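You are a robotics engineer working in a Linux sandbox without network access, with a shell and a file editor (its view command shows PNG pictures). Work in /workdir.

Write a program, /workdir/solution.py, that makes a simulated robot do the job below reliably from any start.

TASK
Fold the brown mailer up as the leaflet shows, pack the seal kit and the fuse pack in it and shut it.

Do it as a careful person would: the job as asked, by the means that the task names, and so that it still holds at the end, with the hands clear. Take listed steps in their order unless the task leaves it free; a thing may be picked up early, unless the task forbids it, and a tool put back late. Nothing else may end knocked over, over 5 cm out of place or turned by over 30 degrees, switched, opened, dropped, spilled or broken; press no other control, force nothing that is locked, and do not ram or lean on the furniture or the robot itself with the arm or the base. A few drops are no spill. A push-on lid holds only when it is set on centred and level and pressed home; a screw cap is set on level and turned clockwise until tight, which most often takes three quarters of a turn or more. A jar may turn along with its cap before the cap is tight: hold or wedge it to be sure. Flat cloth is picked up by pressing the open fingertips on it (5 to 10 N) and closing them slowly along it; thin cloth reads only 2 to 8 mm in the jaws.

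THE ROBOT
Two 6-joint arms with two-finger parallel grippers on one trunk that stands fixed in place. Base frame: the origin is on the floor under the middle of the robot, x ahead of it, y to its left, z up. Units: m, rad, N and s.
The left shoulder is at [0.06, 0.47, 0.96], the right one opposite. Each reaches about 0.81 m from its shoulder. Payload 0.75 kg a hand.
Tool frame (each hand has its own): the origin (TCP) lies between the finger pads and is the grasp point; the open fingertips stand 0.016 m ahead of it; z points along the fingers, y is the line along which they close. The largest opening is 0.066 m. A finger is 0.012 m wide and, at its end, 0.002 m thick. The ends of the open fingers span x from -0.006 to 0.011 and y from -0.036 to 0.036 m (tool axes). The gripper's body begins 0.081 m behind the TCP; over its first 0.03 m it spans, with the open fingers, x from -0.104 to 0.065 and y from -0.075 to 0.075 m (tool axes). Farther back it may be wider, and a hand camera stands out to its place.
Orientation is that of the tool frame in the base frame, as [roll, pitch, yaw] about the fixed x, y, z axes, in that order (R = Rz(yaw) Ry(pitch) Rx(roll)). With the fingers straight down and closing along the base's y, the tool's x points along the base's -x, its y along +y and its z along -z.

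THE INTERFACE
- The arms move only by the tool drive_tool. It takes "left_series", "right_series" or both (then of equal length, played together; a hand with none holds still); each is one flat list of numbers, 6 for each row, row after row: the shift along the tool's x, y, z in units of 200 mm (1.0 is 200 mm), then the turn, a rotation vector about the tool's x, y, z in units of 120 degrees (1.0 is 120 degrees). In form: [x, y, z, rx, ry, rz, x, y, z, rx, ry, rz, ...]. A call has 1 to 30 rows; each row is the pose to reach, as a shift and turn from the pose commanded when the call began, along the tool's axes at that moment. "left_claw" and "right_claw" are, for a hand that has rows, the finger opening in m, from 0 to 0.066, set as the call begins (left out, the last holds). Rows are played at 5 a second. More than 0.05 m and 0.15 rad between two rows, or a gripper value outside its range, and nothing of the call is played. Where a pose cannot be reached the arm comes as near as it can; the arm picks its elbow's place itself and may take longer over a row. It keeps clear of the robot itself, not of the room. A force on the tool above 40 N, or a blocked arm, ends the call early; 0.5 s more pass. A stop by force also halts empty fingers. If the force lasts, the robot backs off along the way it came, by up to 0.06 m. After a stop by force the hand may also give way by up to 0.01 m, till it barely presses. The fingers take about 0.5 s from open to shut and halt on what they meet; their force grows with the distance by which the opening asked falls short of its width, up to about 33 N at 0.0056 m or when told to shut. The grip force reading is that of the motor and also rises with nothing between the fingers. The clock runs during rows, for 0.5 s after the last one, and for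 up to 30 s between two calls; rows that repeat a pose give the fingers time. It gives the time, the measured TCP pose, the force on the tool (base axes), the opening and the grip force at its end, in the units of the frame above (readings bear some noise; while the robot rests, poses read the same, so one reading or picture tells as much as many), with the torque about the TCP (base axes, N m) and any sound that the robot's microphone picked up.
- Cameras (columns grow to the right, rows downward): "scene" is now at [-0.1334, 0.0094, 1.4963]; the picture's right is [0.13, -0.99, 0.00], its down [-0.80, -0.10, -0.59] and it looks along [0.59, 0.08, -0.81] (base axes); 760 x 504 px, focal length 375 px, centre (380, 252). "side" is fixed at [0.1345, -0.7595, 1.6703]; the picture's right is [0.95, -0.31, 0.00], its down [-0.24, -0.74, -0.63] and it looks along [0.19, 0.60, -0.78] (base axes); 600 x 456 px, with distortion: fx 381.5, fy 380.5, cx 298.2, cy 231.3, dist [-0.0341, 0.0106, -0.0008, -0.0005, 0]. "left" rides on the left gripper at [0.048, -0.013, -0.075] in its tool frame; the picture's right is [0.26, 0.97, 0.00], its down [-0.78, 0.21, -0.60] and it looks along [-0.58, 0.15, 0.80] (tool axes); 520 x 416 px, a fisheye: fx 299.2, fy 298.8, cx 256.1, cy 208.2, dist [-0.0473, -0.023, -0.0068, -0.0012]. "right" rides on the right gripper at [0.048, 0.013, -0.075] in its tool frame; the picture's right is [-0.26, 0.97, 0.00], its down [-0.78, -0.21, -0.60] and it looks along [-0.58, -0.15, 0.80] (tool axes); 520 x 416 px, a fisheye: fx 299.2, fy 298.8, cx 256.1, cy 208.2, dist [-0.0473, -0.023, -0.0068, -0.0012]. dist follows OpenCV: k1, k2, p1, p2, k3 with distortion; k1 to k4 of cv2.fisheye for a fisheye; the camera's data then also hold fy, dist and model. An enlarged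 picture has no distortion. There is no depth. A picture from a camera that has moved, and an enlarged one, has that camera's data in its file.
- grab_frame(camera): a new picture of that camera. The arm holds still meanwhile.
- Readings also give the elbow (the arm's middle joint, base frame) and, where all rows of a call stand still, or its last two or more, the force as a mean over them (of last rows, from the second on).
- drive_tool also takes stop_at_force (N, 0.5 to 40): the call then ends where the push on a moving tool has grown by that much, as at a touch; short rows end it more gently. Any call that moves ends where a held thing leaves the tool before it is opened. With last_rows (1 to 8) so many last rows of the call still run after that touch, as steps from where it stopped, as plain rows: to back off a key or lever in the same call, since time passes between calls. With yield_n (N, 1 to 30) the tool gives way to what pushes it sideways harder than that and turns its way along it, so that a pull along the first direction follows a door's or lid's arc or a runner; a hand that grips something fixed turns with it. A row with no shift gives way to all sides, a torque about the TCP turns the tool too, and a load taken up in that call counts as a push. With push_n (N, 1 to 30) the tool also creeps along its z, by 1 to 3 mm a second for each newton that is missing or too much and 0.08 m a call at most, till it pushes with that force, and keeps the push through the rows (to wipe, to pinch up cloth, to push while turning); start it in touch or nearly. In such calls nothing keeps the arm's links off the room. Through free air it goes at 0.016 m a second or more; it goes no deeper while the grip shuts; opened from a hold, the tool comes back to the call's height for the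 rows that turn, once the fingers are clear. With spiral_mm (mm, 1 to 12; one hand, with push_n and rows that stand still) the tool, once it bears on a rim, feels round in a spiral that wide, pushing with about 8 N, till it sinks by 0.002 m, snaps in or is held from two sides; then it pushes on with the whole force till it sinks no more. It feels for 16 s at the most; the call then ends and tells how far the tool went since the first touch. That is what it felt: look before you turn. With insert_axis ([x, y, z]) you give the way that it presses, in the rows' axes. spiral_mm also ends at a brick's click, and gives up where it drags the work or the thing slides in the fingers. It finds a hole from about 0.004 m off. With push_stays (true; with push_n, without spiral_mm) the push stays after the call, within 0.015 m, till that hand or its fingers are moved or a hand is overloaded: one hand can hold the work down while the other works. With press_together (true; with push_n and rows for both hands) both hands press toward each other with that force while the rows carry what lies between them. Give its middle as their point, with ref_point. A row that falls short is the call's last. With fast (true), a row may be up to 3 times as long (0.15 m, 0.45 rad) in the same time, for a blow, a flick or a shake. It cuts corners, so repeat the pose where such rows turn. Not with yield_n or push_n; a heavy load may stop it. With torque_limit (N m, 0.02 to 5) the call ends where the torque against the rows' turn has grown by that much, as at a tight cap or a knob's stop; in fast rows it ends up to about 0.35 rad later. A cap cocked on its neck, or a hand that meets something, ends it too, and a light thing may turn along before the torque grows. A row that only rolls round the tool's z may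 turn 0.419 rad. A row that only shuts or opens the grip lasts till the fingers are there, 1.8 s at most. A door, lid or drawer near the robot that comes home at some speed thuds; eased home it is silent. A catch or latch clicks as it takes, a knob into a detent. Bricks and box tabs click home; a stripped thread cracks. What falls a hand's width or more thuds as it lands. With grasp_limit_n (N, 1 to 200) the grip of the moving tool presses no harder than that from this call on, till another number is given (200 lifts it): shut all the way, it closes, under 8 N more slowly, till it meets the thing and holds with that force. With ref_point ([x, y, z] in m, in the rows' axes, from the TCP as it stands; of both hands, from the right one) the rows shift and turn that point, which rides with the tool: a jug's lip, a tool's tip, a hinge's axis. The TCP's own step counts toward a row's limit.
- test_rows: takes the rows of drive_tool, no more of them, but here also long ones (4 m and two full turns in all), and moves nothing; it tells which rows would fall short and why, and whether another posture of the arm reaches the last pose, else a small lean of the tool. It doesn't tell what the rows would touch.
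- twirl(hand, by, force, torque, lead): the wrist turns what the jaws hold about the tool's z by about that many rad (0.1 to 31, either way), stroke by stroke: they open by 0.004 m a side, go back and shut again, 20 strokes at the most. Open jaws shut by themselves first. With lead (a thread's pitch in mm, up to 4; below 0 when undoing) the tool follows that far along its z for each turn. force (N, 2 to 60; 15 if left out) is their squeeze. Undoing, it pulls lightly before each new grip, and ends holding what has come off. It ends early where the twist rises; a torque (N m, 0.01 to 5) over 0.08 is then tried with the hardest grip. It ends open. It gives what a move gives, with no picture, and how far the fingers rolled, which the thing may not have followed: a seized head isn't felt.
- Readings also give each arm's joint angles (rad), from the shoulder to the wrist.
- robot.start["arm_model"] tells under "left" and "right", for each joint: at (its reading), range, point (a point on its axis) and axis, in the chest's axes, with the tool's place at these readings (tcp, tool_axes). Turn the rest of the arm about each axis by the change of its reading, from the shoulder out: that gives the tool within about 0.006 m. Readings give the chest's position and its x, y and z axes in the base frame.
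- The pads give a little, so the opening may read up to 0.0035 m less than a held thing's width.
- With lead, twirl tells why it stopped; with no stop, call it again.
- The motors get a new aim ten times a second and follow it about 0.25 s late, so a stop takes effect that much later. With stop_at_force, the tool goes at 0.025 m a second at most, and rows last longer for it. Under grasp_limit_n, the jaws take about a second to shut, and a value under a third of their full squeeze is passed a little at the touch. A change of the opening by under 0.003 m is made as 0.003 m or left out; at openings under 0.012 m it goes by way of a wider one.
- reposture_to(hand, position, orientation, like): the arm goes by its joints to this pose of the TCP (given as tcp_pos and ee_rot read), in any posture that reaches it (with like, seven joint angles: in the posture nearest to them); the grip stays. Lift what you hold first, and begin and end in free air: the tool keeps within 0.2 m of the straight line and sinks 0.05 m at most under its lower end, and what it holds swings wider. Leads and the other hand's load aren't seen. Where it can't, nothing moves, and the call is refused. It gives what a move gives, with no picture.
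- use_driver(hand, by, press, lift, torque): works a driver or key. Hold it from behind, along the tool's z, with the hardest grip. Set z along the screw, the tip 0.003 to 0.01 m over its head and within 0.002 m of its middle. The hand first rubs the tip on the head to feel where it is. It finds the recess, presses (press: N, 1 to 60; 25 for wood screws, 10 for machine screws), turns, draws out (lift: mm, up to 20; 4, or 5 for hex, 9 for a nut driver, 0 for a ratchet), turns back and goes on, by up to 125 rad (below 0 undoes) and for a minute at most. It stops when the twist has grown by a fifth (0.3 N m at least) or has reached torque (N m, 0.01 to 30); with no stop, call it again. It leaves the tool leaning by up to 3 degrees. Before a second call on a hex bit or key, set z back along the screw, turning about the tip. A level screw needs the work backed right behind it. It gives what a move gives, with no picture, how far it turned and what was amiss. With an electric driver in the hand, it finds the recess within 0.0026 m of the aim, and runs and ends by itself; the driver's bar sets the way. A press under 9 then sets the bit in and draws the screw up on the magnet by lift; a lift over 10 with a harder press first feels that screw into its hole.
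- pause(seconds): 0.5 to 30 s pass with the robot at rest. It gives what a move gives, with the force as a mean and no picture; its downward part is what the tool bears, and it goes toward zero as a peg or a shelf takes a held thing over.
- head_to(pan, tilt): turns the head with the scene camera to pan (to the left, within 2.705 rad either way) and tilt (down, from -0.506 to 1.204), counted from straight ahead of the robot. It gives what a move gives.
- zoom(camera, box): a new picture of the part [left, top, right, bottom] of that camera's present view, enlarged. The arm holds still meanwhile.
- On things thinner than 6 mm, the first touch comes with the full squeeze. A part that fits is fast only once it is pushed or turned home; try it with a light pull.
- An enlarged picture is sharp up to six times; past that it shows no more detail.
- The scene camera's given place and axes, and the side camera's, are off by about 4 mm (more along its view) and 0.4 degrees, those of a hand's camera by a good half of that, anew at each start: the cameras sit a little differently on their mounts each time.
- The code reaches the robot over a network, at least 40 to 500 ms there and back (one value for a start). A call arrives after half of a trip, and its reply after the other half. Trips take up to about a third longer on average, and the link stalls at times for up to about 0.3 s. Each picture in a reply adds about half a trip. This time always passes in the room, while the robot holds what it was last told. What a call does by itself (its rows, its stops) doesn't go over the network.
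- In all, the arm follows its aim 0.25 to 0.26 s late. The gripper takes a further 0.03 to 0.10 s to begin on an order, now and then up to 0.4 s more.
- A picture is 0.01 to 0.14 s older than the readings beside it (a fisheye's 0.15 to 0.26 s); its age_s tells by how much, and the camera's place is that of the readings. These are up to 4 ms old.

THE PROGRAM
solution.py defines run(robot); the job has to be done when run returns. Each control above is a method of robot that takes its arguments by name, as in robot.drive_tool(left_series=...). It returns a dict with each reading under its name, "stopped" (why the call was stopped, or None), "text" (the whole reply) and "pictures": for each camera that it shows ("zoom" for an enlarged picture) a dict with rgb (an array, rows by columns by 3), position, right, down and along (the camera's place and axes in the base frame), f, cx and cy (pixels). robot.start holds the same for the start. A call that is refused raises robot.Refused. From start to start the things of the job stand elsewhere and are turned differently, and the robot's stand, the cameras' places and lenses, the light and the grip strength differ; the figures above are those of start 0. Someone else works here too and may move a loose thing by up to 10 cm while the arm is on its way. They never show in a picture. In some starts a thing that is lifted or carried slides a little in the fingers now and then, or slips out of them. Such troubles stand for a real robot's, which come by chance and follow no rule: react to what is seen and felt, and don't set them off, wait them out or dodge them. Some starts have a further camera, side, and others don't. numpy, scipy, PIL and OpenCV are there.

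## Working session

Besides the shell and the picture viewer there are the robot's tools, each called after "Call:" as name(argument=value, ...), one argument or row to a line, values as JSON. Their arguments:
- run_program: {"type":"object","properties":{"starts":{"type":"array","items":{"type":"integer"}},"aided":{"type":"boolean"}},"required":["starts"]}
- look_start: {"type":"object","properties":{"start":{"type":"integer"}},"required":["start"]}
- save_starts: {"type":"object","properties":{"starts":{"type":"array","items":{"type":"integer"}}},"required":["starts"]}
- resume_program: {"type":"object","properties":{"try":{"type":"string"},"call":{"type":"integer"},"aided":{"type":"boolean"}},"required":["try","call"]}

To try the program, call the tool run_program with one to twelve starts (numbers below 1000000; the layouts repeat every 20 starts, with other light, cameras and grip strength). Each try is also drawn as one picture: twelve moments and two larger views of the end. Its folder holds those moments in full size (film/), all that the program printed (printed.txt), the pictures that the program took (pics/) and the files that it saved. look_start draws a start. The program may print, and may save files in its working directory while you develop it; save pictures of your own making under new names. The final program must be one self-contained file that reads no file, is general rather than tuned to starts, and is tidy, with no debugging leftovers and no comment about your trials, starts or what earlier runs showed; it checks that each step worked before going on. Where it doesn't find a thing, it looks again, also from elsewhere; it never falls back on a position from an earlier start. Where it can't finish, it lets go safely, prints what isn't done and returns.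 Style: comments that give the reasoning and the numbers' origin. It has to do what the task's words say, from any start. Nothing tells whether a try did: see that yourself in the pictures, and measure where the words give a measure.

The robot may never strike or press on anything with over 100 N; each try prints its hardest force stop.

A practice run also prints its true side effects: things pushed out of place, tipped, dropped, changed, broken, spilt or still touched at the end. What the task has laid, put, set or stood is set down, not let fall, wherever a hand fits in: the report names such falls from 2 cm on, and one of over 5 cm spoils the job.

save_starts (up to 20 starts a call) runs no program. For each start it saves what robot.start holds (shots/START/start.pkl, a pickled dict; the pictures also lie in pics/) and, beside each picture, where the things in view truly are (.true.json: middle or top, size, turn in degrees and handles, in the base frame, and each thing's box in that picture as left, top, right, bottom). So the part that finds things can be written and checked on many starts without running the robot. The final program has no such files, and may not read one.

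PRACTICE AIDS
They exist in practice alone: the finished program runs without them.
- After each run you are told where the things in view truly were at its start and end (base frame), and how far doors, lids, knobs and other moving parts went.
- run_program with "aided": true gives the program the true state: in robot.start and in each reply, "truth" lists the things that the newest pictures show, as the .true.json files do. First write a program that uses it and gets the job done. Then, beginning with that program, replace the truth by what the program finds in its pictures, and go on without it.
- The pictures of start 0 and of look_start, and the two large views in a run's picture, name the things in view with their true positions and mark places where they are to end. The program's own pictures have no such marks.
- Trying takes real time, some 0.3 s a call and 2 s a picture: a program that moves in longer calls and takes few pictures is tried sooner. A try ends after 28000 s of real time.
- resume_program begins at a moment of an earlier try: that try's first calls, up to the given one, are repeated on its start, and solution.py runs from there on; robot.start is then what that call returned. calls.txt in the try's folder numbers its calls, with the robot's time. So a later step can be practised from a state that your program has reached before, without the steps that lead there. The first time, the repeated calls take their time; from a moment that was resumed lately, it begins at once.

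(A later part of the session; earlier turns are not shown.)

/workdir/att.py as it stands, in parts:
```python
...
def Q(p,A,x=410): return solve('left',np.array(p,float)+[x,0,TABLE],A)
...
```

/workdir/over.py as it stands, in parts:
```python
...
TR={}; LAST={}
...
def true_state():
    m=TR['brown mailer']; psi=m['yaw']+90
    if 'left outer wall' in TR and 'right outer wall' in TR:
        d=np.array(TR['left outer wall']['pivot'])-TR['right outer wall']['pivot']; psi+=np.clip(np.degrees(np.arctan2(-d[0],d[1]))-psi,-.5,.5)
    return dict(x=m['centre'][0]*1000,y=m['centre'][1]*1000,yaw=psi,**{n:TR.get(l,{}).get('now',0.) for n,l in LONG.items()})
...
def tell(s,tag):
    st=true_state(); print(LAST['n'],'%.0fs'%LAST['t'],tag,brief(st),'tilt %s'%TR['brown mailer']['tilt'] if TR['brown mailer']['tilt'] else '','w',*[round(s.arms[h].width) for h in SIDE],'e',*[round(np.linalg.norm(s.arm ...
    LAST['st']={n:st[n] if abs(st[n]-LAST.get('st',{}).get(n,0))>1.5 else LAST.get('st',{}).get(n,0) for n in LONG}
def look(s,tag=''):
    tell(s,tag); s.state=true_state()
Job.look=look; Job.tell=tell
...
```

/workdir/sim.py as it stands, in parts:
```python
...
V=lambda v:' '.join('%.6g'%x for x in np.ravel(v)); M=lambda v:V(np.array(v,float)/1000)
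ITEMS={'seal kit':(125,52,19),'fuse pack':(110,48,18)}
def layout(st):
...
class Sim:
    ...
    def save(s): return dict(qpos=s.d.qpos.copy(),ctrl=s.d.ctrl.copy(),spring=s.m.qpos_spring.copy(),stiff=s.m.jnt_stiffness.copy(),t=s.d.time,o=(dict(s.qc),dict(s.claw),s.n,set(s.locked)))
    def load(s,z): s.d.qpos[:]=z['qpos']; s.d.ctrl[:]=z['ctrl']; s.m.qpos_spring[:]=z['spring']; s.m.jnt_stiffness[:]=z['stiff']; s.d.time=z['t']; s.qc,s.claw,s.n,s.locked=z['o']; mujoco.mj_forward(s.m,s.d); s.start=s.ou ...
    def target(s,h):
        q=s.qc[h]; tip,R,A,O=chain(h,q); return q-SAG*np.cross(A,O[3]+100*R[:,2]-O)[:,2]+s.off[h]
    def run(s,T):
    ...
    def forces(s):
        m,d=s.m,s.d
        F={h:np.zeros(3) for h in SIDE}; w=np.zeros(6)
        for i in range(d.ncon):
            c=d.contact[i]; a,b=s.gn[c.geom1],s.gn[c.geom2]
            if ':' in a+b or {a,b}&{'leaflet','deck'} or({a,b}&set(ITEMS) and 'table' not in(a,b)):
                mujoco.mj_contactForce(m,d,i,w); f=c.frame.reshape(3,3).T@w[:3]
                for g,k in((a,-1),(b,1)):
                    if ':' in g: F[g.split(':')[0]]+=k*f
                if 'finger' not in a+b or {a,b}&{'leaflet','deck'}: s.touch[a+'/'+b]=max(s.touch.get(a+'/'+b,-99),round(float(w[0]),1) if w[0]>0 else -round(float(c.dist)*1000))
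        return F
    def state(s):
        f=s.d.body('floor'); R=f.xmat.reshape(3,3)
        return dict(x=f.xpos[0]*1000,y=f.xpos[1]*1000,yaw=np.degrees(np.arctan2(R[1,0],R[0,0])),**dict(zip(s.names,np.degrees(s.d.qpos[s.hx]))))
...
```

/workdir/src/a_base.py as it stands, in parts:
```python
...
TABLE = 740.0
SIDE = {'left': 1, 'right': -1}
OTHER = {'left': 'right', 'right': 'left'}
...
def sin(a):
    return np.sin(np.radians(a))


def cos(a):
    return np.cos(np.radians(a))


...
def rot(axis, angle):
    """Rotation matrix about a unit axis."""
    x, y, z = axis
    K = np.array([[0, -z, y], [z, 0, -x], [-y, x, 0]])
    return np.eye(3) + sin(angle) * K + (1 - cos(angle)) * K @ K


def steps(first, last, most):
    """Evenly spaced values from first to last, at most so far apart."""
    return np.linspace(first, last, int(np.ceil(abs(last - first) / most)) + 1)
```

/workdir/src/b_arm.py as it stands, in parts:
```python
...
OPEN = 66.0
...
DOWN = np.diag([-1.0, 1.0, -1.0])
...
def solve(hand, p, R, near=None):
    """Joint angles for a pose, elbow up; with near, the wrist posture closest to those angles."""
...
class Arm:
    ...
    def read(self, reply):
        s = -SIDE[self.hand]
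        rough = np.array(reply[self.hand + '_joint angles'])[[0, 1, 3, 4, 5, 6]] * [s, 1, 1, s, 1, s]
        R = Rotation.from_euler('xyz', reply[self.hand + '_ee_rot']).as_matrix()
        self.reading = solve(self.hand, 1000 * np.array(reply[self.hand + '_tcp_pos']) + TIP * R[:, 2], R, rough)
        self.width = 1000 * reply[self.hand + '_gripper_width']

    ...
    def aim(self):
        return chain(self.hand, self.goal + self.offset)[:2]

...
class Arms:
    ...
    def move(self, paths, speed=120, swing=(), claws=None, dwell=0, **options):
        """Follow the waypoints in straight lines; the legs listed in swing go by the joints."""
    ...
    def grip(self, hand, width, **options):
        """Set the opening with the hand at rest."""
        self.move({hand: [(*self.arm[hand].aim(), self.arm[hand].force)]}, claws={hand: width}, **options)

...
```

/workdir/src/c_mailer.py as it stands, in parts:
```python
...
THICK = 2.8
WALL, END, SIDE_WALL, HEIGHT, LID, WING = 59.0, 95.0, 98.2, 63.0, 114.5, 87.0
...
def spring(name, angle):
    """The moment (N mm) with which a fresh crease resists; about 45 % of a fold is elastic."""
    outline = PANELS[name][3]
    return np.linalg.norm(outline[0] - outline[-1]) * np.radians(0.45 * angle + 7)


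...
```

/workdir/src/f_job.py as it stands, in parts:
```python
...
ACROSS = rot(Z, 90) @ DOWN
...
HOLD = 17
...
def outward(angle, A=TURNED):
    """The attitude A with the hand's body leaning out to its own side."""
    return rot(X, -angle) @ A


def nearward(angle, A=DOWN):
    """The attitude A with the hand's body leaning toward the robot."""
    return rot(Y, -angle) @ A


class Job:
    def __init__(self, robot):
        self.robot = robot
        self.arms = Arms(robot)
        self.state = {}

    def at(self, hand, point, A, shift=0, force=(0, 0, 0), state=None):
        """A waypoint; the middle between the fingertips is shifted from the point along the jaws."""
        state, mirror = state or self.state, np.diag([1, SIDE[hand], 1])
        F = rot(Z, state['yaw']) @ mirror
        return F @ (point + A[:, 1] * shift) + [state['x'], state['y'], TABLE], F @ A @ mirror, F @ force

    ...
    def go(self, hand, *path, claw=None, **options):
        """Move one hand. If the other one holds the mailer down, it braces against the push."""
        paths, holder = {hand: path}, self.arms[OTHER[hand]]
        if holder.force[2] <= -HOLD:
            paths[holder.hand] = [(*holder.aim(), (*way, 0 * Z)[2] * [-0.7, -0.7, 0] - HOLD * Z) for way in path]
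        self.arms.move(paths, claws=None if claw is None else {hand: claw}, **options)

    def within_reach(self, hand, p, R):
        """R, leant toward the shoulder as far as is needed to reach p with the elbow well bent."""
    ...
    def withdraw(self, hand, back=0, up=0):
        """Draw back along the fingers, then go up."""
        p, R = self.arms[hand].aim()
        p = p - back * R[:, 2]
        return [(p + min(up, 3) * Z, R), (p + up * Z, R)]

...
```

View /workdir/tmp/a.png

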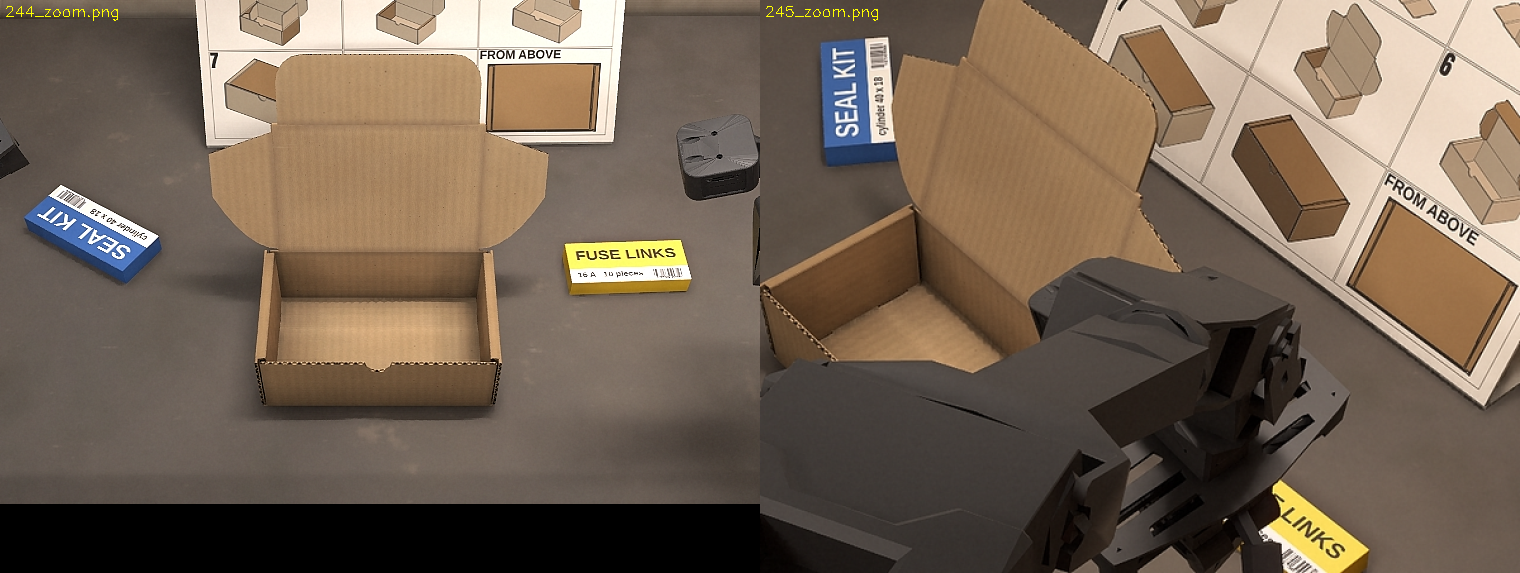

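```bash
cd /workdir && cat att.py && cat > src/g_lid.py <<'E'

    def grasp_pose(self, hand, item):
        """Jaws across the carton, the tips halfway down its sides."""
        turn = (SIDE[hand] * item['yaw']) % 180 - 180
        p = np.array([item['x'], item['y'], TABLE + 8])
        return p, self.within_reach(hand, p, rot(Z, SIDE[hand] * turn) @ DOWN), SIDE[hand] * turn

    def pack(self, hand='left'):
        name = {'left': 'seal kit', 'right': 'fuse pack'}[hand]
        level = THICK + 19 * (hand == 'right')
        self.look('item')
        p, R, turn = self.grasp_pose(hand, self.items[name])
        R = rot(R[:, 1], 8) @ R
        self.go(hand, (p + 90 * Z, R), (p + 25 * Z, R), swing=[0], claw=OPEN, speed=180)
        self.go(hand, (p, R), speed=40)
        self.arms.grip(hand, 0, grasp_limit_n=10)
        self.look('gripped')
        R2 = rot(Z, self.state['yaw'] - 90 * SIDE[hand] - turn) @ R
        q = self.at(hand, (1, 0, level + 8), DOWN)[0]
        beside = self.at(hand, (0, 190, 90), DOWN)[0]
        self.go(hand, (p + 15 * Z, R), (p + 82 * Z, R), (beside, R2), (np.r_[q[:2], beside[2]], R2), (q + 8 * Z, R2), speed=100)
        self.go(hand, (q, R2, -2 * Z), speed=12)
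        self.look('set')
        self.arms.grip(hand, self.arms[hand].width + 9, grasp_limit_n=200)
        self.go(hand, (np.r_[q[:2], beside[2]], R2), (self.at(hand, (-20, 260, 110), DOWN)[0], R2), speed=150)
        self.look('packed')

    def hold_front(self, hand='right'):
        A = outward(40, ALONG)
        p = np.array([-WALL - 1, 45, 50])
        self.go(hand, self.at(hand, p + 45 * Z, A), self.at(hand, p, A), swing=[0], claw=24, speed=150)
        self.arms.grip(hand, 0)
        self.go(hand, self.at(hand, p, A, force=-8 * Z))
        self.look('held')

    def fold_tuck(self, hand='left', most=138):
        def to(lid, tuck, out=0):
            A = nearward(lid + tuck, outward(65, ALONG))
            return self.at(hand, on_lid(lid, LID, 69) + nearward(lid + tuck, 30 * Z) - out * A[:, 2], A)

        lid = self.state['lid'] + self.state['back'] - 90
        self.go(hand, to(lid, self.state['tuck'], 60), to(lid, self.state['tuck']), swing=[0], claw=36, speed=150)
        self.arms.grip(hand, 0)
        self.look('pinched')
        self.go(hand, *[to(-20, a) for a in steps(10, most, 20)], speed=60)
        self.look('over')
        self.go(hand, to(-15, 115), to(0, 90), to(10, 75), to(-5, 75), speed=60)
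        self.arms.grip(hand, 30)
        self.go(hand, to(-5, 75, 70))
        self.look('tuck')
        other = OTHER[hand]
        self.go(other, self.arms[other].aim())
        self.arms.grip(other, 24)
        self.go(other, *self.withdraw(other, back=40), self.at(other, (-60, 200, 130), outward(40, ALONG)))
        self.look('free')

    def fold_wings(self):
        def to(hand, lid, wing, slant=35, splay=0, out=0, push=0):
            fold = nearward(lid, rot(Z, wing))
            A = fold @ outward(slant, nearward(-splay, ALONG))
            return self.at(hand, on_lid(lid, 80, WING) + fold @ (40 * Y) - out * A[:, 2], A, force=-push * fold[:, 0])

        def both(*ways, **options):
            self.arms.move({hand: [to(hand, *way) for way in ways] for hand in SIDE}, **options)

        lid = self.state['lid'] + self.state['back'] - 90
        both((lid, 0, 35, 0, 60), (lid, 0), swing=[0], claws={hand: 36 for hand in SIDE}, speed=150)
        both((lid, 0), claws={hand: 0 for hand in SIDE}, grasp_limit_n=12)
        self.look('pinched')
        both(*[(5, a, 35, a / 6, 0, spring('left wing', a) / 40) for a in steps(20, 97, 20)], speed=50)
        self.look('folded')
        both(*[(a, 97, 37 - a / 2, 16, 0, 2.4) for a in steps(15, 56, 10)], speed=50, dwell=10)
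        self.look('in')
        both((56, 90, 9, 16))
        both((56, 90, 9, 16), claws={hand: 12 for hand in SIDE}, grasp_limit_n=200)
        self.look('let')
        both((56, 90, 9, 16, 15), speed=40)
        self.arms.move({hand: [(self.arms[hand].aim()[0] + [-10, 90 * SIDE[hand], 20], self.arms[hand].aim()[1])] for hand in SIDE})
        self.look('out')

    def shut(self, hand='left'):
        def to(lid, tuck, out=0, r=29):
            A = nearward(lid + tuck / 2 - 90, outward(15, ALONG))
            return self.at(hand, on_lid(lid, LID, 25) + (r * sin(tuck / 2) - out - 2) * A[:, 2], A)

        lid, tuck = self.state['lid'] + self.state['back'] - 90, self.state['tuck']
        self.go(hand, self.at(hand, (-60, 150, 170), outward(15, ALONG)), to(lid, tuck, 40), swing=[0], claw=2 * 29 * cos(tuck / 2), speed=150)
        self.go(hand, to(lid, tuck), speed=40)
        self.look('astride')
        self.go(hand, to(lid, 118), claw=32, speed=30)
        self.look('pinched')
        self.go(hand, *[to(a, 118) for a in steps(lid, 70, 5)], speed=40)
        self.look('entered')
        self.arms.grip(hand, 50)
        self.go(hand, to(70, 118, 40))
        self.look('let')

        def top(lid, up=0, push=0):
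            return self.at(hand, on_lid(lid, 98, 0, -2 - up), outward(15, ALONG), force=-push * Z)

        self.go(hand, top(70, 25), claw=0)
        self.go(hand, top(70, 3), top(80, 0, 2), top(90, 0, 3), top(90, 0, 6), speed=30, dwell=10)
        self.look('pressed')
        self.go(hand, top(90, 60))
        self.look('shut')
E
python - <<'E'
s=open('/workdir/src/f_job.py').read()
s=s.replace("ASKEW =","ALONG = rot(Z, -90) @ DOWN\nASKEW =",1)
s=s.replace("class Job:",'''def on_lid(lean, along, v, inward=0):
    """A point that rides with the lid, which leans so far from upright toward shut."""
    return nearward(lean, np.array([-inward, v, along])) + [WALL + 1, 0, HEIGHT + THICK / 2]


class Job:''',1)
open('/workdir/src/f_job.py','w').write(s)
s=open('/workdir/over.py').read()
s=s.replace("    tell(s,tag); s.state=true_state()","    tell(s,tag); s.state=true_state(); s.items={n:dict(x=TR[n]['centre'][0]*1000,y=TR[n]['centre'][1]*1000,yaw=TR[n]['yaw']) for n in('seal kit','fuse pack') if n in TR}\n    if tag in('set','packed'): print('   ',[(TR[n]['centre'],TR[n]['yaw'],TR[n].get('tilt')) for n in s.items])")
open('/workdir/over.py','w').write(s)
import pickle,sys
sys.path.insert(0,'/workdir')
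from sim import *
s=Sim(6); s.load(pickle.load(open('tmp/snap_6_side2.pkl','rb'))); d=s.d
for n,p in(('seal kit',(.545,.275)),('fuse pack',(.5,-.23))): d.joint(n).qpos[:2]=p
for i,h in enumerate(SIDE): s.qc[h]=solve(h,np.array([380,300.*SIDE[h],920]),DOWN); d.qpos[s.ix[h]]=s.qc[h]; d.ctrl[6*i:6*i+6]=s.target(h)
for n,a,k in (('front',89,3),('back',89,3),('lid',-22,0)):
    j=s.m.joint(n); d.qpos[j.qposadr]=s.m.qpos_spring[j.qposadr]=np.radians(a)
    if k: j.stiffness=k
mujoco.mj_forward(s.m,d); s.run(0.04); s.run(2); print({k:round(v) for k,v in s.state().items() if abs(v)>1}); pickle.dump(s.save(),open('tmp/snap_6_box.pkl','wb'))
E
python loc.py 6 box pack:left pack:right hold_front fold_tuck fold_wings shut -v 150,25,520,1,70,16,110
```

```text
import glob
exec(''.join(open(f).read() for f in sorted(glob.glob('/workdir/src/*.py'))))
np.set_printoptions(suppress=True,precision=2,linewidth=200)
def Q(p,A,x=410): return solve('left',np.array(p,float)+[x,0,TABLE],A)
def yaw(a): return rot(Z,a)@DOWN
{'x': 404, 'y': 2, 'yaw': -1, 'front': 89, 'back': 89, 'lid': -22, 'left front ear': 90, 'left back ear': 90, 'left outer': 90, 'left top': 90, 'left inner': 90, 'right front ear': 90, 'right back ear': 90, 'right outer': 90, 'right top': 90, 'right inner': 90}
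0 193s begin 404 2 -1.2 | front=89 back=89 lid=-22 lfe=90 lbe=90 lo=90 lt=90 li=90 rfe=90 rbe=90 ro=90 rt=90 ri=90  w 0 0 e 0 0
0 193s item 404 2 -1.2 |   w 0 0 e 0 0
3 199s gripped 404 2 -1.2 |   w 52 0 e 1 0
(*args)
                          ~~~~~~~~~~~~^^^^^^^
  File "<string>", line 604, in pack
  File "<string>", line 345, in go
  File "<string>", line 193, in move
  File "<string>", line 187, in plan
Failed: a pose is out of the left arm's reach(3, array([-0.97,  1.24,  0.2 ,  0.08,  1.82,  0.64]))

real 1s
```

View /workdir/tmp/a.png

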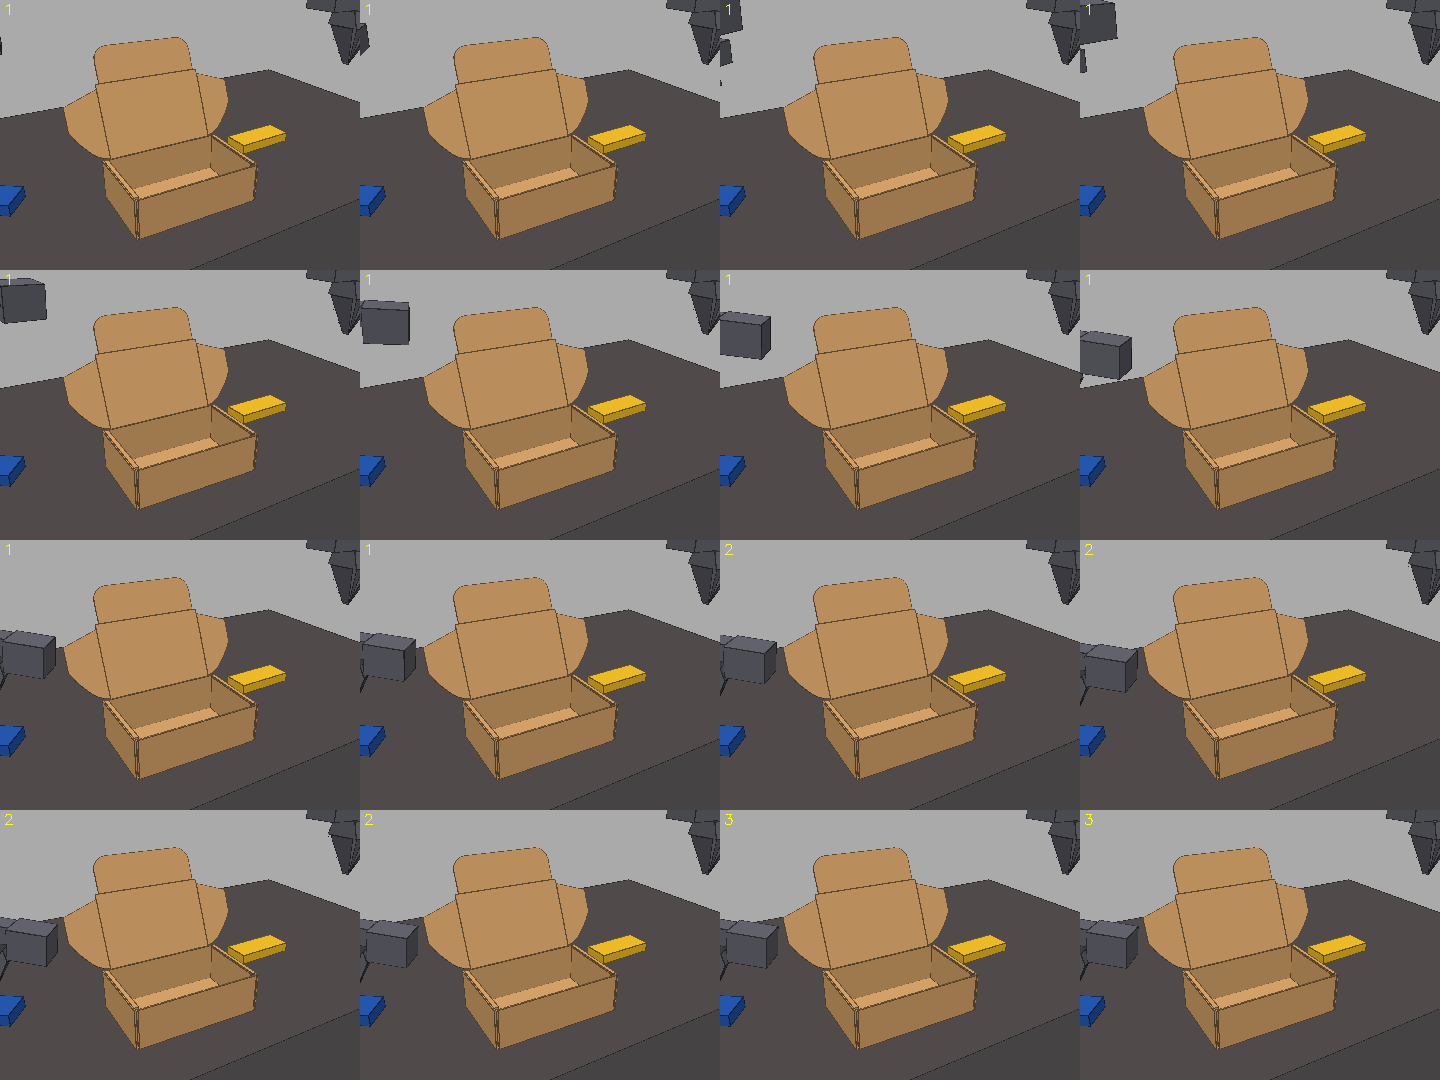

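```bash
cd /workdir && sed -i 's/R = rot(R\[:, 1\], 8) @ R/R = rot(R[:, 1], -10) @ R/' src/g_lid.py && python loc.py 6 box pack:left pack:right hold_front fold_tuck fold_wings shut -v 150,25,520,1,70,16,110
```

```text
0 193s begin 404 2 -1.2 | front=89 back=89 lid=-22 lfe=90 lbe=90 lo=90 lt=90 li=90 rfe=90 rbe=90 ro=90 rt=90 ri=90  w 0 0 e 0 0
0 193s item 404 2 -1.2 |   w 0 0 e 0 0
3 199s gripped 404 2 -1.2 |   w 52 0 e 0 0
   touch 4 lid/L:rail=0mm
   touch 5 lid/L:rail=1N seal kit/floor=2.2N
5 207s set 404 2 -1.2 | lid=-26  w 52 0 e 1 1
    [([0.404, 0.002, 0.752], np.float64(88.7), 0), ([0.5, -0.23, 0.749], np.float64(-88.0), 0)]
   touch 6 seal kit/floor=1.9N lid/L:rail=0.6N
   touch 7 seal kit/floor=0.1N lid/L:rail=0mm
7 212s packed 404 2 -1.2 |   w 61 0 e 0 1
    [([0.404, 0.002, 0.752], np.float64(88.7), 0), ([0.5, -0.23, 0.749], np.float64(-88.0), 0)]
7 212s item 404 2 -1.2 |   w 61 0 e 0 1
   touch 8 seal kit/floor=0.1N
   touch 9 seal kit/floor=0.1N R:d405/R wing=4.2N
   touch 10 seal kit/floor=0.1N R:d405/R wing=4N
10 217s gripped 404 3 -1.5 | lid=-31 rw=-5  w 61 48 e 0 9
   touch 11 seal kit/floor=0.2N R:d405/R wing=3.1N
   touch 12 seal kit/floor=4N seal kit/fuse pack=3.3N
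12 225s set 404 3 -1.5 | lid=-27 rw=-3  w 61 48 e 0 5
    [([0.404, 0.003, 0.752], np.float64(88.4), 0), ([0.405, 0.007, 0.771], np.float64(-91.4), 0)]
   touch 13 seal kit/fuse pack=2.2N seal kit/floor=2.7N
   touch 14 seal kit/fuse pack=0.1N seal kit/floor=0.2N
14 229s packed 404 3 -1.5 |   w 61 57 e 1 0
    [([0.404, 0.003, 0.752], np.float64(88.4), 0), ([0.405, 0.007, 0.771], np.float64(-91.4), 0)]
   touch 15 seal kit/fuse pack=0.1N seal kit/floor=0.2N
   touch 16 seal kit/fuse pack=0.1N seal kit/floor=0.2N
   touch 17 seal kit/fuse pack=0.1N seal kit/floor=0.2N
17 235s held 404 2 -1.7 | lid=-26  w 61 3 e 1 0
   touch 18 seal kit/fuse pack=0.1N seal kit/floor=0.2N
   touch 19 seal kit/fuse pack=0.1N seal kit/floor=0.2N
19 239s pinched 404 2 -1.7 | rw=-1  w 3 3 e 0 1
s)
                          ~~~~~~~~~~~~^^^^^^^
  File "<string>", line 628, in fold_tuck
  File "<string>", line 345, in go
  File "<string>", line 193, in move
  File "<string>", line 187, in plan
Failed: a pose is out of the left arm's reach(3, array([-0.51,  0.49,  1.8 , -1.9 ,  0.78,  3.14]))

real 5s
```

```bash
cd /workdir && sed -i "s/and 'table' not in(a,b)):/and not {a,b}<={'table','floor',*ITEMS}):/" sim.py && cat > tmp/q.py <<'E'
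from att import *
for name,B in(('ALONG',ALONG),('ACROSS',ACROSS)):
  for sl in (65,80):
    print(name,sl)
    for t in (0,45,90,115,140):
        A=nearward(-22+t,outward(sl,B)); print(t,Q(on_lid(-22,LID,69)+nearward(-22+t,30*Z),A))
E
python -c "exec(open('tmp/q.py').read())"
```

```text
ALONG 65
0 [-0.39  0.8   1.12 -1.25  1.24  1.4 ]
45 [-0.47  0.54  1.62 -1.55  0.82  2.45]
90 [-0.54  0.54  1.91 -2.3   0.88 -2.42]
115 [-0.55  0.67  1.92 -2.49  1.14 -1.85]
140 [-0.54  0.83  1.82 -2.5   1.38 -1.41]
ALONG 80
0 [-0.38  0.8   1.31 -1.59  1.22  1.7 ]
45 [-0.42  0.66  1.58 -1.75  1.09  2.66]
90 [-0.45  0.67  1.74 -2.01  1.12 -2.6 ]
115 [-0.45  0.73  1.75 -2.1   1.21 -2.08]
140 [-0.45  0.82  1.69 -2.12  1.3  -1.62]
ACROSS 65
0 [-0.39  0.8   1.12 -1.25  1.24 -1.74]
45 [-0.47  0.54  1.62 -1.55  0.82 -0.69]
90 [-0.54  0.54  1.91 -2.3   0.88  0.72]
115 [-0.55  0.67  1.92 -2.49  1.14  1.29]
140 [-0.54  0.83  1.82 -2.5   1.38  1.73]
ACROSS 80
0 [-0.38  0.8   1.31 -1.59  1.22 -1.44]
45 [-0.42  0.66  1.58 -1.75  1.09 -0.49]
90 [-0.45  0.67  1.74 -2.01  1.12  0.54]
115 [-0.45  0.73  1.75 -2.1   1.21  1.06]
140 [-0.45  0.82  1.69 -2.12  1.3   1.53]
```

```bash
cd /workdir && sed -i 's/A = nearward(lid + tuck, outward(65, ALONG))/A = nearward(lid + tuck, outward(80, ACROSS))/; s/on_lid(lid, LID, 69) + nearward(lid + tuck, 30 \* Z)/on_lid(lid, LID, 68) + nearward(lid + tuck, 33 * Z)/' src/g_lid.py && python loc.py 6 hold_front fold_tuck fold_wings shut -v 150,25,560,1,70,16,110
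```

```text
0 235s begin 404 2 -1.7 | front=89 back=89 lid=-26 lfe=90 lbe=90 lo=90 lt=90 li=90 rfe=90 rbe=90 ro=90 rt=90 ri=90  w 61 3 e 0 0
2 241s pinched 404 2 -1.7 |   w 3 3 e 0 1
3 247s over 404 2 -1.8 | lid=-17 tuck=136 lw=-12  w 3 3 e 2 1
6 253s tuck 404 2 -1.8 | lid=-18 tuck=70 lw=-4  w 30 3 e 0 2
9 258s free 404 2 -1.8 | lid=-20 tuck=68  w 30 24 e 0 0
11 262s pinched 404 2 -1.8 | lw=-0  w 3 3 e 0 0
   WARN 12 {'left jump', 'right jump'}
12 267s folded 403 2 -2.0 | lid=4 tuck=66 lw=94 rw=94  w 4 4 e 3 3
   WARN 13 {'left limit q6'}
13 272s in 403 2 -2.0 | lid=52 tuck=57 tilt 4 w 4 4 e 13 14
15 275s let 406 2 -1.5 | lid=46 tuck=61 lw=87 rw=87  w 12 12 e 3 3
   WARN 17 {'left limit q6', 'right limit q6'}
17 278s out 406 2 -1.5 |   w 12 12 e 0 0
19 285s astride 406 2 -1.5 | lid=45 tuck=64  w 50 12 e 1 0
20 287s pinched 412 -0 -2.0 | lid=52 tuck=86  w 32 12 e 9 0
21 290s entered 420 -1 -2.9 | lid=73  w 32 12 e 8 1
23 292s let 423 -0 -3.5 | tuck=70  w 50 12 e 0 1
25 300s pressed 423 -1 -3.5 | front=91 back=91 lid=86 tuck=54  w 0 12 e 5 1
26 301s shut 423 -1 -3.5 | tuck=59  w 0 12 e 0 1
real 12s
```

View /workdir/tmp/a.png

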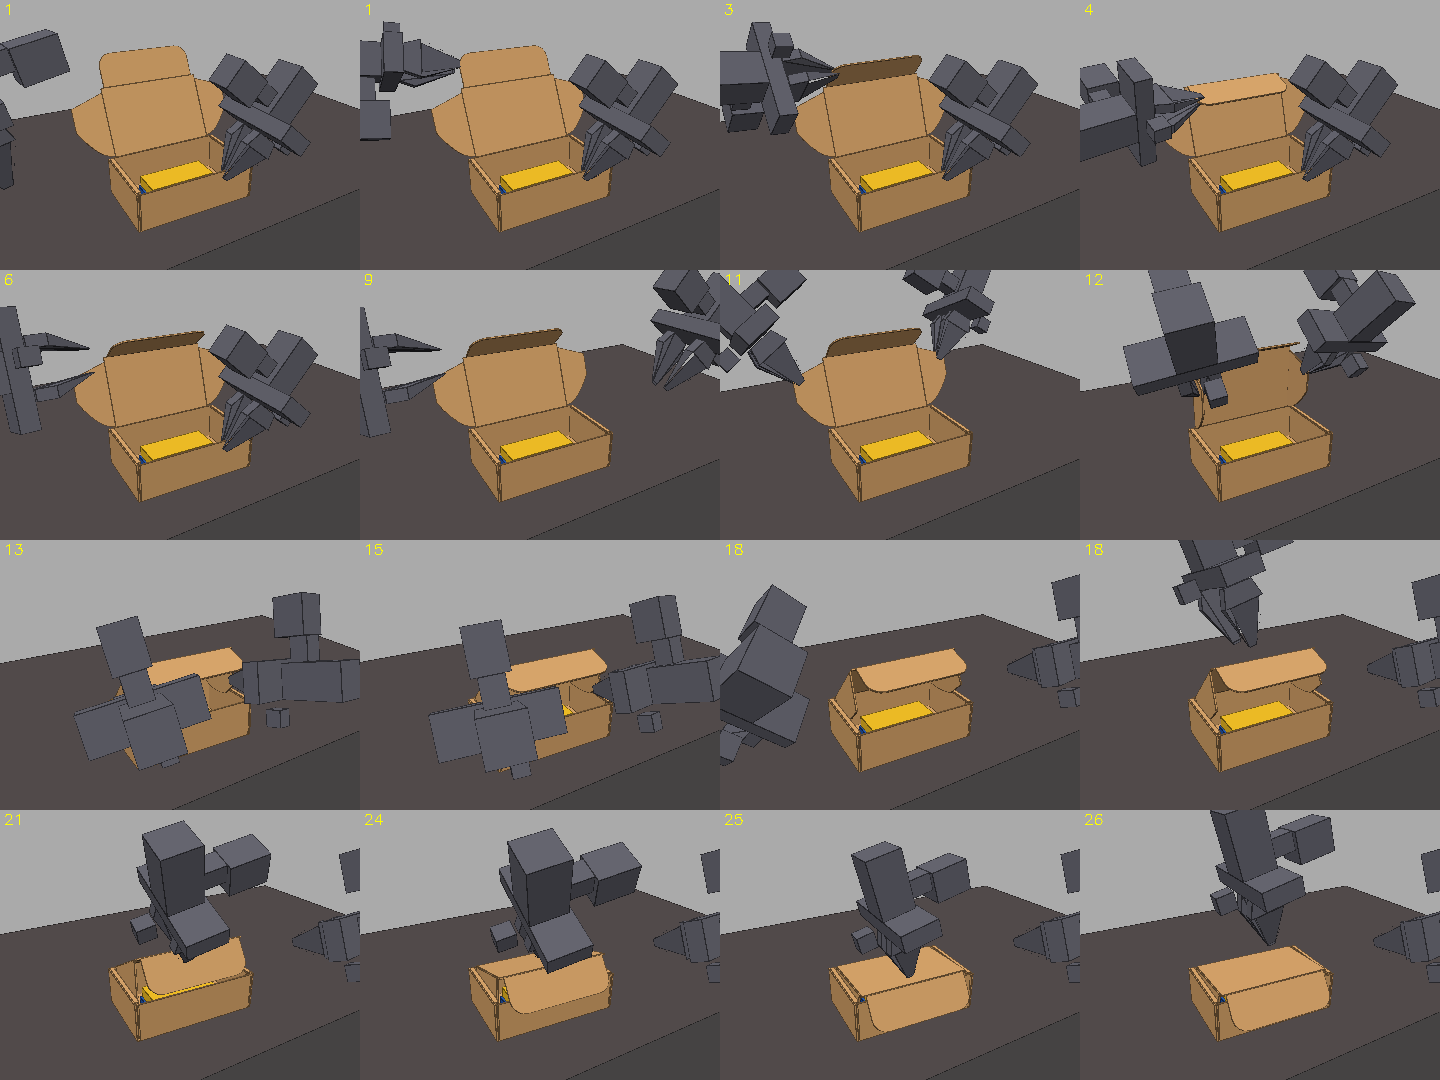

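```bash
cd /workdir && cat > tmp/q.py <<'E'
from att import *
def q(lid,wing,slant,splay,B=ALONG):
    fold = nearward(lid, rot(Z, wing)); A = fold @ outward(slant, nearward(-splay, B))
    return Q(on_lid(lid, 80, WING) + fold @ (40 * Y),A)
for sl in (0,15):
  print('slant',sl)
  for lid,w,sp in((-20,0,-9),(-10,0,-9),(0,0,-9),(5,45,5),(5,96,20),(20,96,20),(35,96,20),(50,96,20),(20,96,12),(35,96,12),(50,96,12),(58,96,12)): print(lid,w,sp,q(lid,w,sl,sp))
E
python -c "exec(open('tmp/q.py').read())"
```

```text
slant 0
-20 0 -9 [-0.62  1.06  0.38 -0.12  1.85  0.93]
-10 0 -9 [-0.68  0.76  0.93 -0.01  1.46  0.9 ]
0 0 -9 [-0.74  0.6   1.23  0.11  1.2   0.8 ]
5 45 5 [-0.75  0.58  1.27 -0.03  1.24  0.05]
5 96 20 [-0.75  0.46  1.52 -0.23  0.84 -0.71]
20 96 20 [-0.86  0.36  1.79  0.11  0.48 -0.99]
35 96 20 [-0.98  0.36  1.98  1.18  0.31 -2.04]
50 96 20 [-1.09  0.47  2.09  1.99  0.58 -2.85]
20 96 12 [-0.91  0.41  1.68  0.25  0.67 -1.14]
35 96 12 [-1.03  0.4   1.88  0.93  0.51 -1.82]
50 96 12 [-1.14  0.49  1.99  1.62  0.65 -2.54]
58 96 12 [-1.18  0.58  2.02  1.82  0.81 -2.75]
slant 15
-20 0 -9 [-0.54  0.81  0.89 -0.32  1.47  1.  ]
-10 0 -9 [-0.59  0.63  1.2  -0.24  1.19  1.01]
0 0 -9 [-0.65  0.49  1.45 -0.14  0.93  0.96]
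5 45 5 [-0.74  0.41  1.59 -0.06  0.82  0.1 ]
5 96 20 [-0.84  0.38  1.7   0.1   0.57 -0.95]
20 96 20 [-0.96  0.35  1.92  0.95  0.36 -1.78]
35 96 20 [-1.08  0.42  2.06  1.83  0.56 -2.67]
50 96 20 [-1.17  0.59  2.1   2.11  0.92 -2.97]
20 96 12 [-1.01  0.39  1.81  0.82  0.57 -1.67]
35 96 12 [-1.13  0.45  1.95  1.5   0.66 -2.38]
50 96 12 [-1.22  0.61  2.    1.84  0.95 -2.77]
58 96 12 [-1.25  0.73  1.99  1.93  1.12 -2.89]
```

```bash
cd /workdir && cp src/g_lid.py tmp/g_lid_v1.py && python - <<'E'
s=open('src/g_lid.py').read()
s=s[:s.index("    def hold_front")]+'''    def fold_wings(self):
        def to(hand, lid, wing, slant, splay, out=0, push=0):
            fold = nearward(lid, rot(Z, wing))
            A = fold @ outward(slant, nearward(-splay, ALONG))
            return self.at(hand, on_lid(lid, 83, WING) + fold @ (38 * Y) - out * A[:, 2], A, force=-push * fold[:, 0])

        def both(*ways, **options):
            self.arms.move({hand: [to(hand, *way) for way in ways] for hand in SIDE}, **options)

        lid = self.state['lid'] + self.state['back'] - 90
        both((lid, 0, 25, -8, 50), (lid, 0, 25, -8), swing=[0], claws={hand: 36 for hand in SIDE}, speed=150)
        both((lid, 0, 25, -8), claws={hand: 0 for hand in SIDE}, grasp_limit_n=20)
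        self.look('pinched')
        both((-8, 0, 8, -4), *[(5, a, 3, a / 6.5, 0, spring('left wing', a) / 38) for a in steps(20, 98, 20)], speed=50)
        self.look('folded')
        both(*[(a, 98, 2, 15, 0, 2.6) for a in steps(15, 50, 10)], speed=50)
        self.look('in')
        both((50, 90, 2, 12))
        both((50, 90, 2, 12), claws={hand: 13 for hand in SIDE}, grasp_limit_n=200)
        self.look('let')
        ways = {hand: to(hand, 50, 90, 2, 12, 22)[:2] for hand in SIDE}
        self.arms.move({hand: [(p, R), (p + [0, 90 * SIDE[hand], 10], nearward(-20, R))] for hand, (p, R) in ways.items()}, speed=70)
        self.look('out')

    def shut(self, hand='left'):
        holder = OTHER[hand]
        A = outward(40, DOWN)
        p, R, _ = self.at(holder, (-10, 95, HEIGHT + THICK), A)
        self.go(holder, self.at(holder, (-10, 150, 100), A), (p + 7 * Z, R), swing=[0], claw=0, speed=150)
        self.go(holder, (p + 2 * Z, R), (p + Z, R, -HOLD * Z), speed=12)
        self.look('held')
        A = nearward(17, outward(12, ALONG))

        def to(lid, tuck, r, push=1):
            fold = nearward(lid + tuck, np.eye(3))
            return self.at(hand, on_lid(lid, LID, -20) + fold @ [3, 0, r], A, OPEN / 2, -push * spring('tuck', tuck) / r * fold[:, 0])

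        lid = self.state['lid'] + self.state['back'] - 90
        self.go(hand, self.at(hand, (-50, 160, 215), A), to(lid, -45, 55, 0), swing=[0], claw=OPEN, speed=150)
        self.go(hand, to(lid, -5, 48, 0), *[to(lid + 2, a, 47 - a / 20) for a in steps(10, 112, 15)], speed=40)
        self.look('over')
        self.go(hand, to(lid, 80, 42, 0.4), to(lid, 55, 42, 0), to(lid, 30, 36, 0), speed=60)
        self.look('back')
        lid, tuck = self.state['lid'] + self.state['back'] - 90, self.state['tuck']
        self.go(hand, to(lid, tuck - 12, 27, 0), *[to(lid, a, 27, (a - tuck) / (115 - tuck)) for a in steps(tuck, 115, 15)], to(55, 115, 27), speed=30)
        self.look('folded')
        self.go(hand, to(62, 115, 27), to(68, 112, 27), to(75, 105, 27, 0.8), speed=30)
        self.look('entered')
        self.go(hand, to(75, 85, 27, 0), to(75, 60, 27, 0), to(60, 30, 27, 0))
        self.look('let')

        def top(lid, up=0, push=0):
            return self.at(hand, on_lid(lid, 98, 0, -2 - up), outward(15, ALONG), force=-push * Z)

        self.go(hand, top(65, 15), claw=0)
        self.go(hand, top(70, 3), top(80, 0, 2), top(90, 0, 3), top(90, 0, 6), speed=30, dwell=10)
        self.look('pressed')
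        self.go(hand, top(90, 60))
        self.go(holder, *self.withdraw(holder, up=40))
        self.look('shut')
'''
open('src/g_lid.py','w').write(s)
E
python loc.py 6 pack:right fold_wings shut -v 100,10,400,1,70,16,110; python loc.py 6 pack:right fold_wings shut finger=1.0 | cut -c1-150 ; python loc.py 6 pack:right fold_wings shut -v 100,10,400,1,70,16,110 >/dev/null
```

```text
0 229s begin 404 3 -1.5 | front=89 back=89 lid=-26 lfe=90 lbe=90 lo=90 lt=90 li=90 rfe=90 rbe=90 rw=-2 ro=90 rt=90 ri=90  w 61 57 e 0 0
2 233s pinched 404 3 -1.5 | rw=0  w 3 3 e 0 0
3 238s folded 402 3 -1.5 | back=91 lid=1 lw=98 rw=98  w 4 4 e 2 2
4 241s in 402 3 -1.5 | lid=49  w 4 4 e 2 2
6 244s let 402 3 -1.5 | lw=87 rw=87  w 13 13 e 1 1
7 247s out 402 3 -1.5 |   w 13 13 e 0 0
9 252s held 402 3 -1.5 |   w 13 0 e 0 0
11 262s over 402 3 -1.8 | back=87 lid=53 tuck=105  w 66 0 e 2 1
12 264s back 402 3 -1.8 | lid=51 tuck=53  w 66 0 e 0 1
13 267s folded 402 3 -1.8 | back=86 lid=56 tuck=110  w 66 0 e 8 1
   touch 14 L:d405/R:rail=7mm
14 269s entered 402 3 -1.8 | lid=72 tuck=104  w 66 0 e 6 2
   touch 15 L:d405/R:rail=5mm
15 271s let 402 -2 -4.4 | front=87 back=90 tuck=99  w 66 0 e 0 25
17 278s pressed 402 -2 -4.4 | front=89 lid=92 tuck=87  w 0 0 e 4 26
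19 281s shut 403 5 -4.4 |   w 0 0 e 0 0
real 9s
0 229s begin 404 3 -1.5 | front=89 back=89 lid=-26 lfe=90 lbe=90 lo=90 lt=90 li=90 rfe=90 rbe=90 rw=-2 ro=90 rt=90 ri=90  w 61 57 e 0 0
2 233s pinched 404 3 -1.5 | rw=0  w 3 3 e 0 0
3 238s folded 402 3 -1.5 | back=91 lid=1 lw=98 rw=98  w 4 4 e 2 2
4 241s in 402 3 -1.5 | lid=49  w 4 4 e 2 2
6 244s let 402 3 -1.5 | lw=87 rw=87  w 13 13 e 0 1
7 247s out 402 3 -1.5 |   w 13 13 e 0 0
9 252s held 402 3 -1.5 |   w 13 0 e 0 0
11 262s over 402 3 -1.5 | back=87 lid=52 tuck=106  w 66 0 e 1 1
12 264s back 402 3 -1.5 | lid=50 tuck=54  w 66 0 e 0 1
13 267s folded 402 3 -1.5 | back=86 lid=56 tuck=110  w 66 0 e 9 1
   touch 14 L:d405/R:rail=6mm
14 269s entered 402 3 -1.5 | lid=76 tuck=103  w 66 0 e 6 2
   touch 15 L:d405/R:rail=4mm seal kit/front=1N leaflet/L outer=0.3N
15 271s let 540 -45 -36.5 | back=89 lid=77 tuck=97  w 66 0 e 0 25
(*args)
                          ~~~~~~~~~~~~^^^^^^^
  File "<string>", line 665, in shut
  File "<string>", line 345, in go
  File "<string>", line 193, in move
  File "<string>", line 187, in plan
Failed: a pose is out of the left arm's reach(0, array([-0.81,  1.19,  0.2 , -0.19,  1.6 ,  1.21]))

real 6s
```

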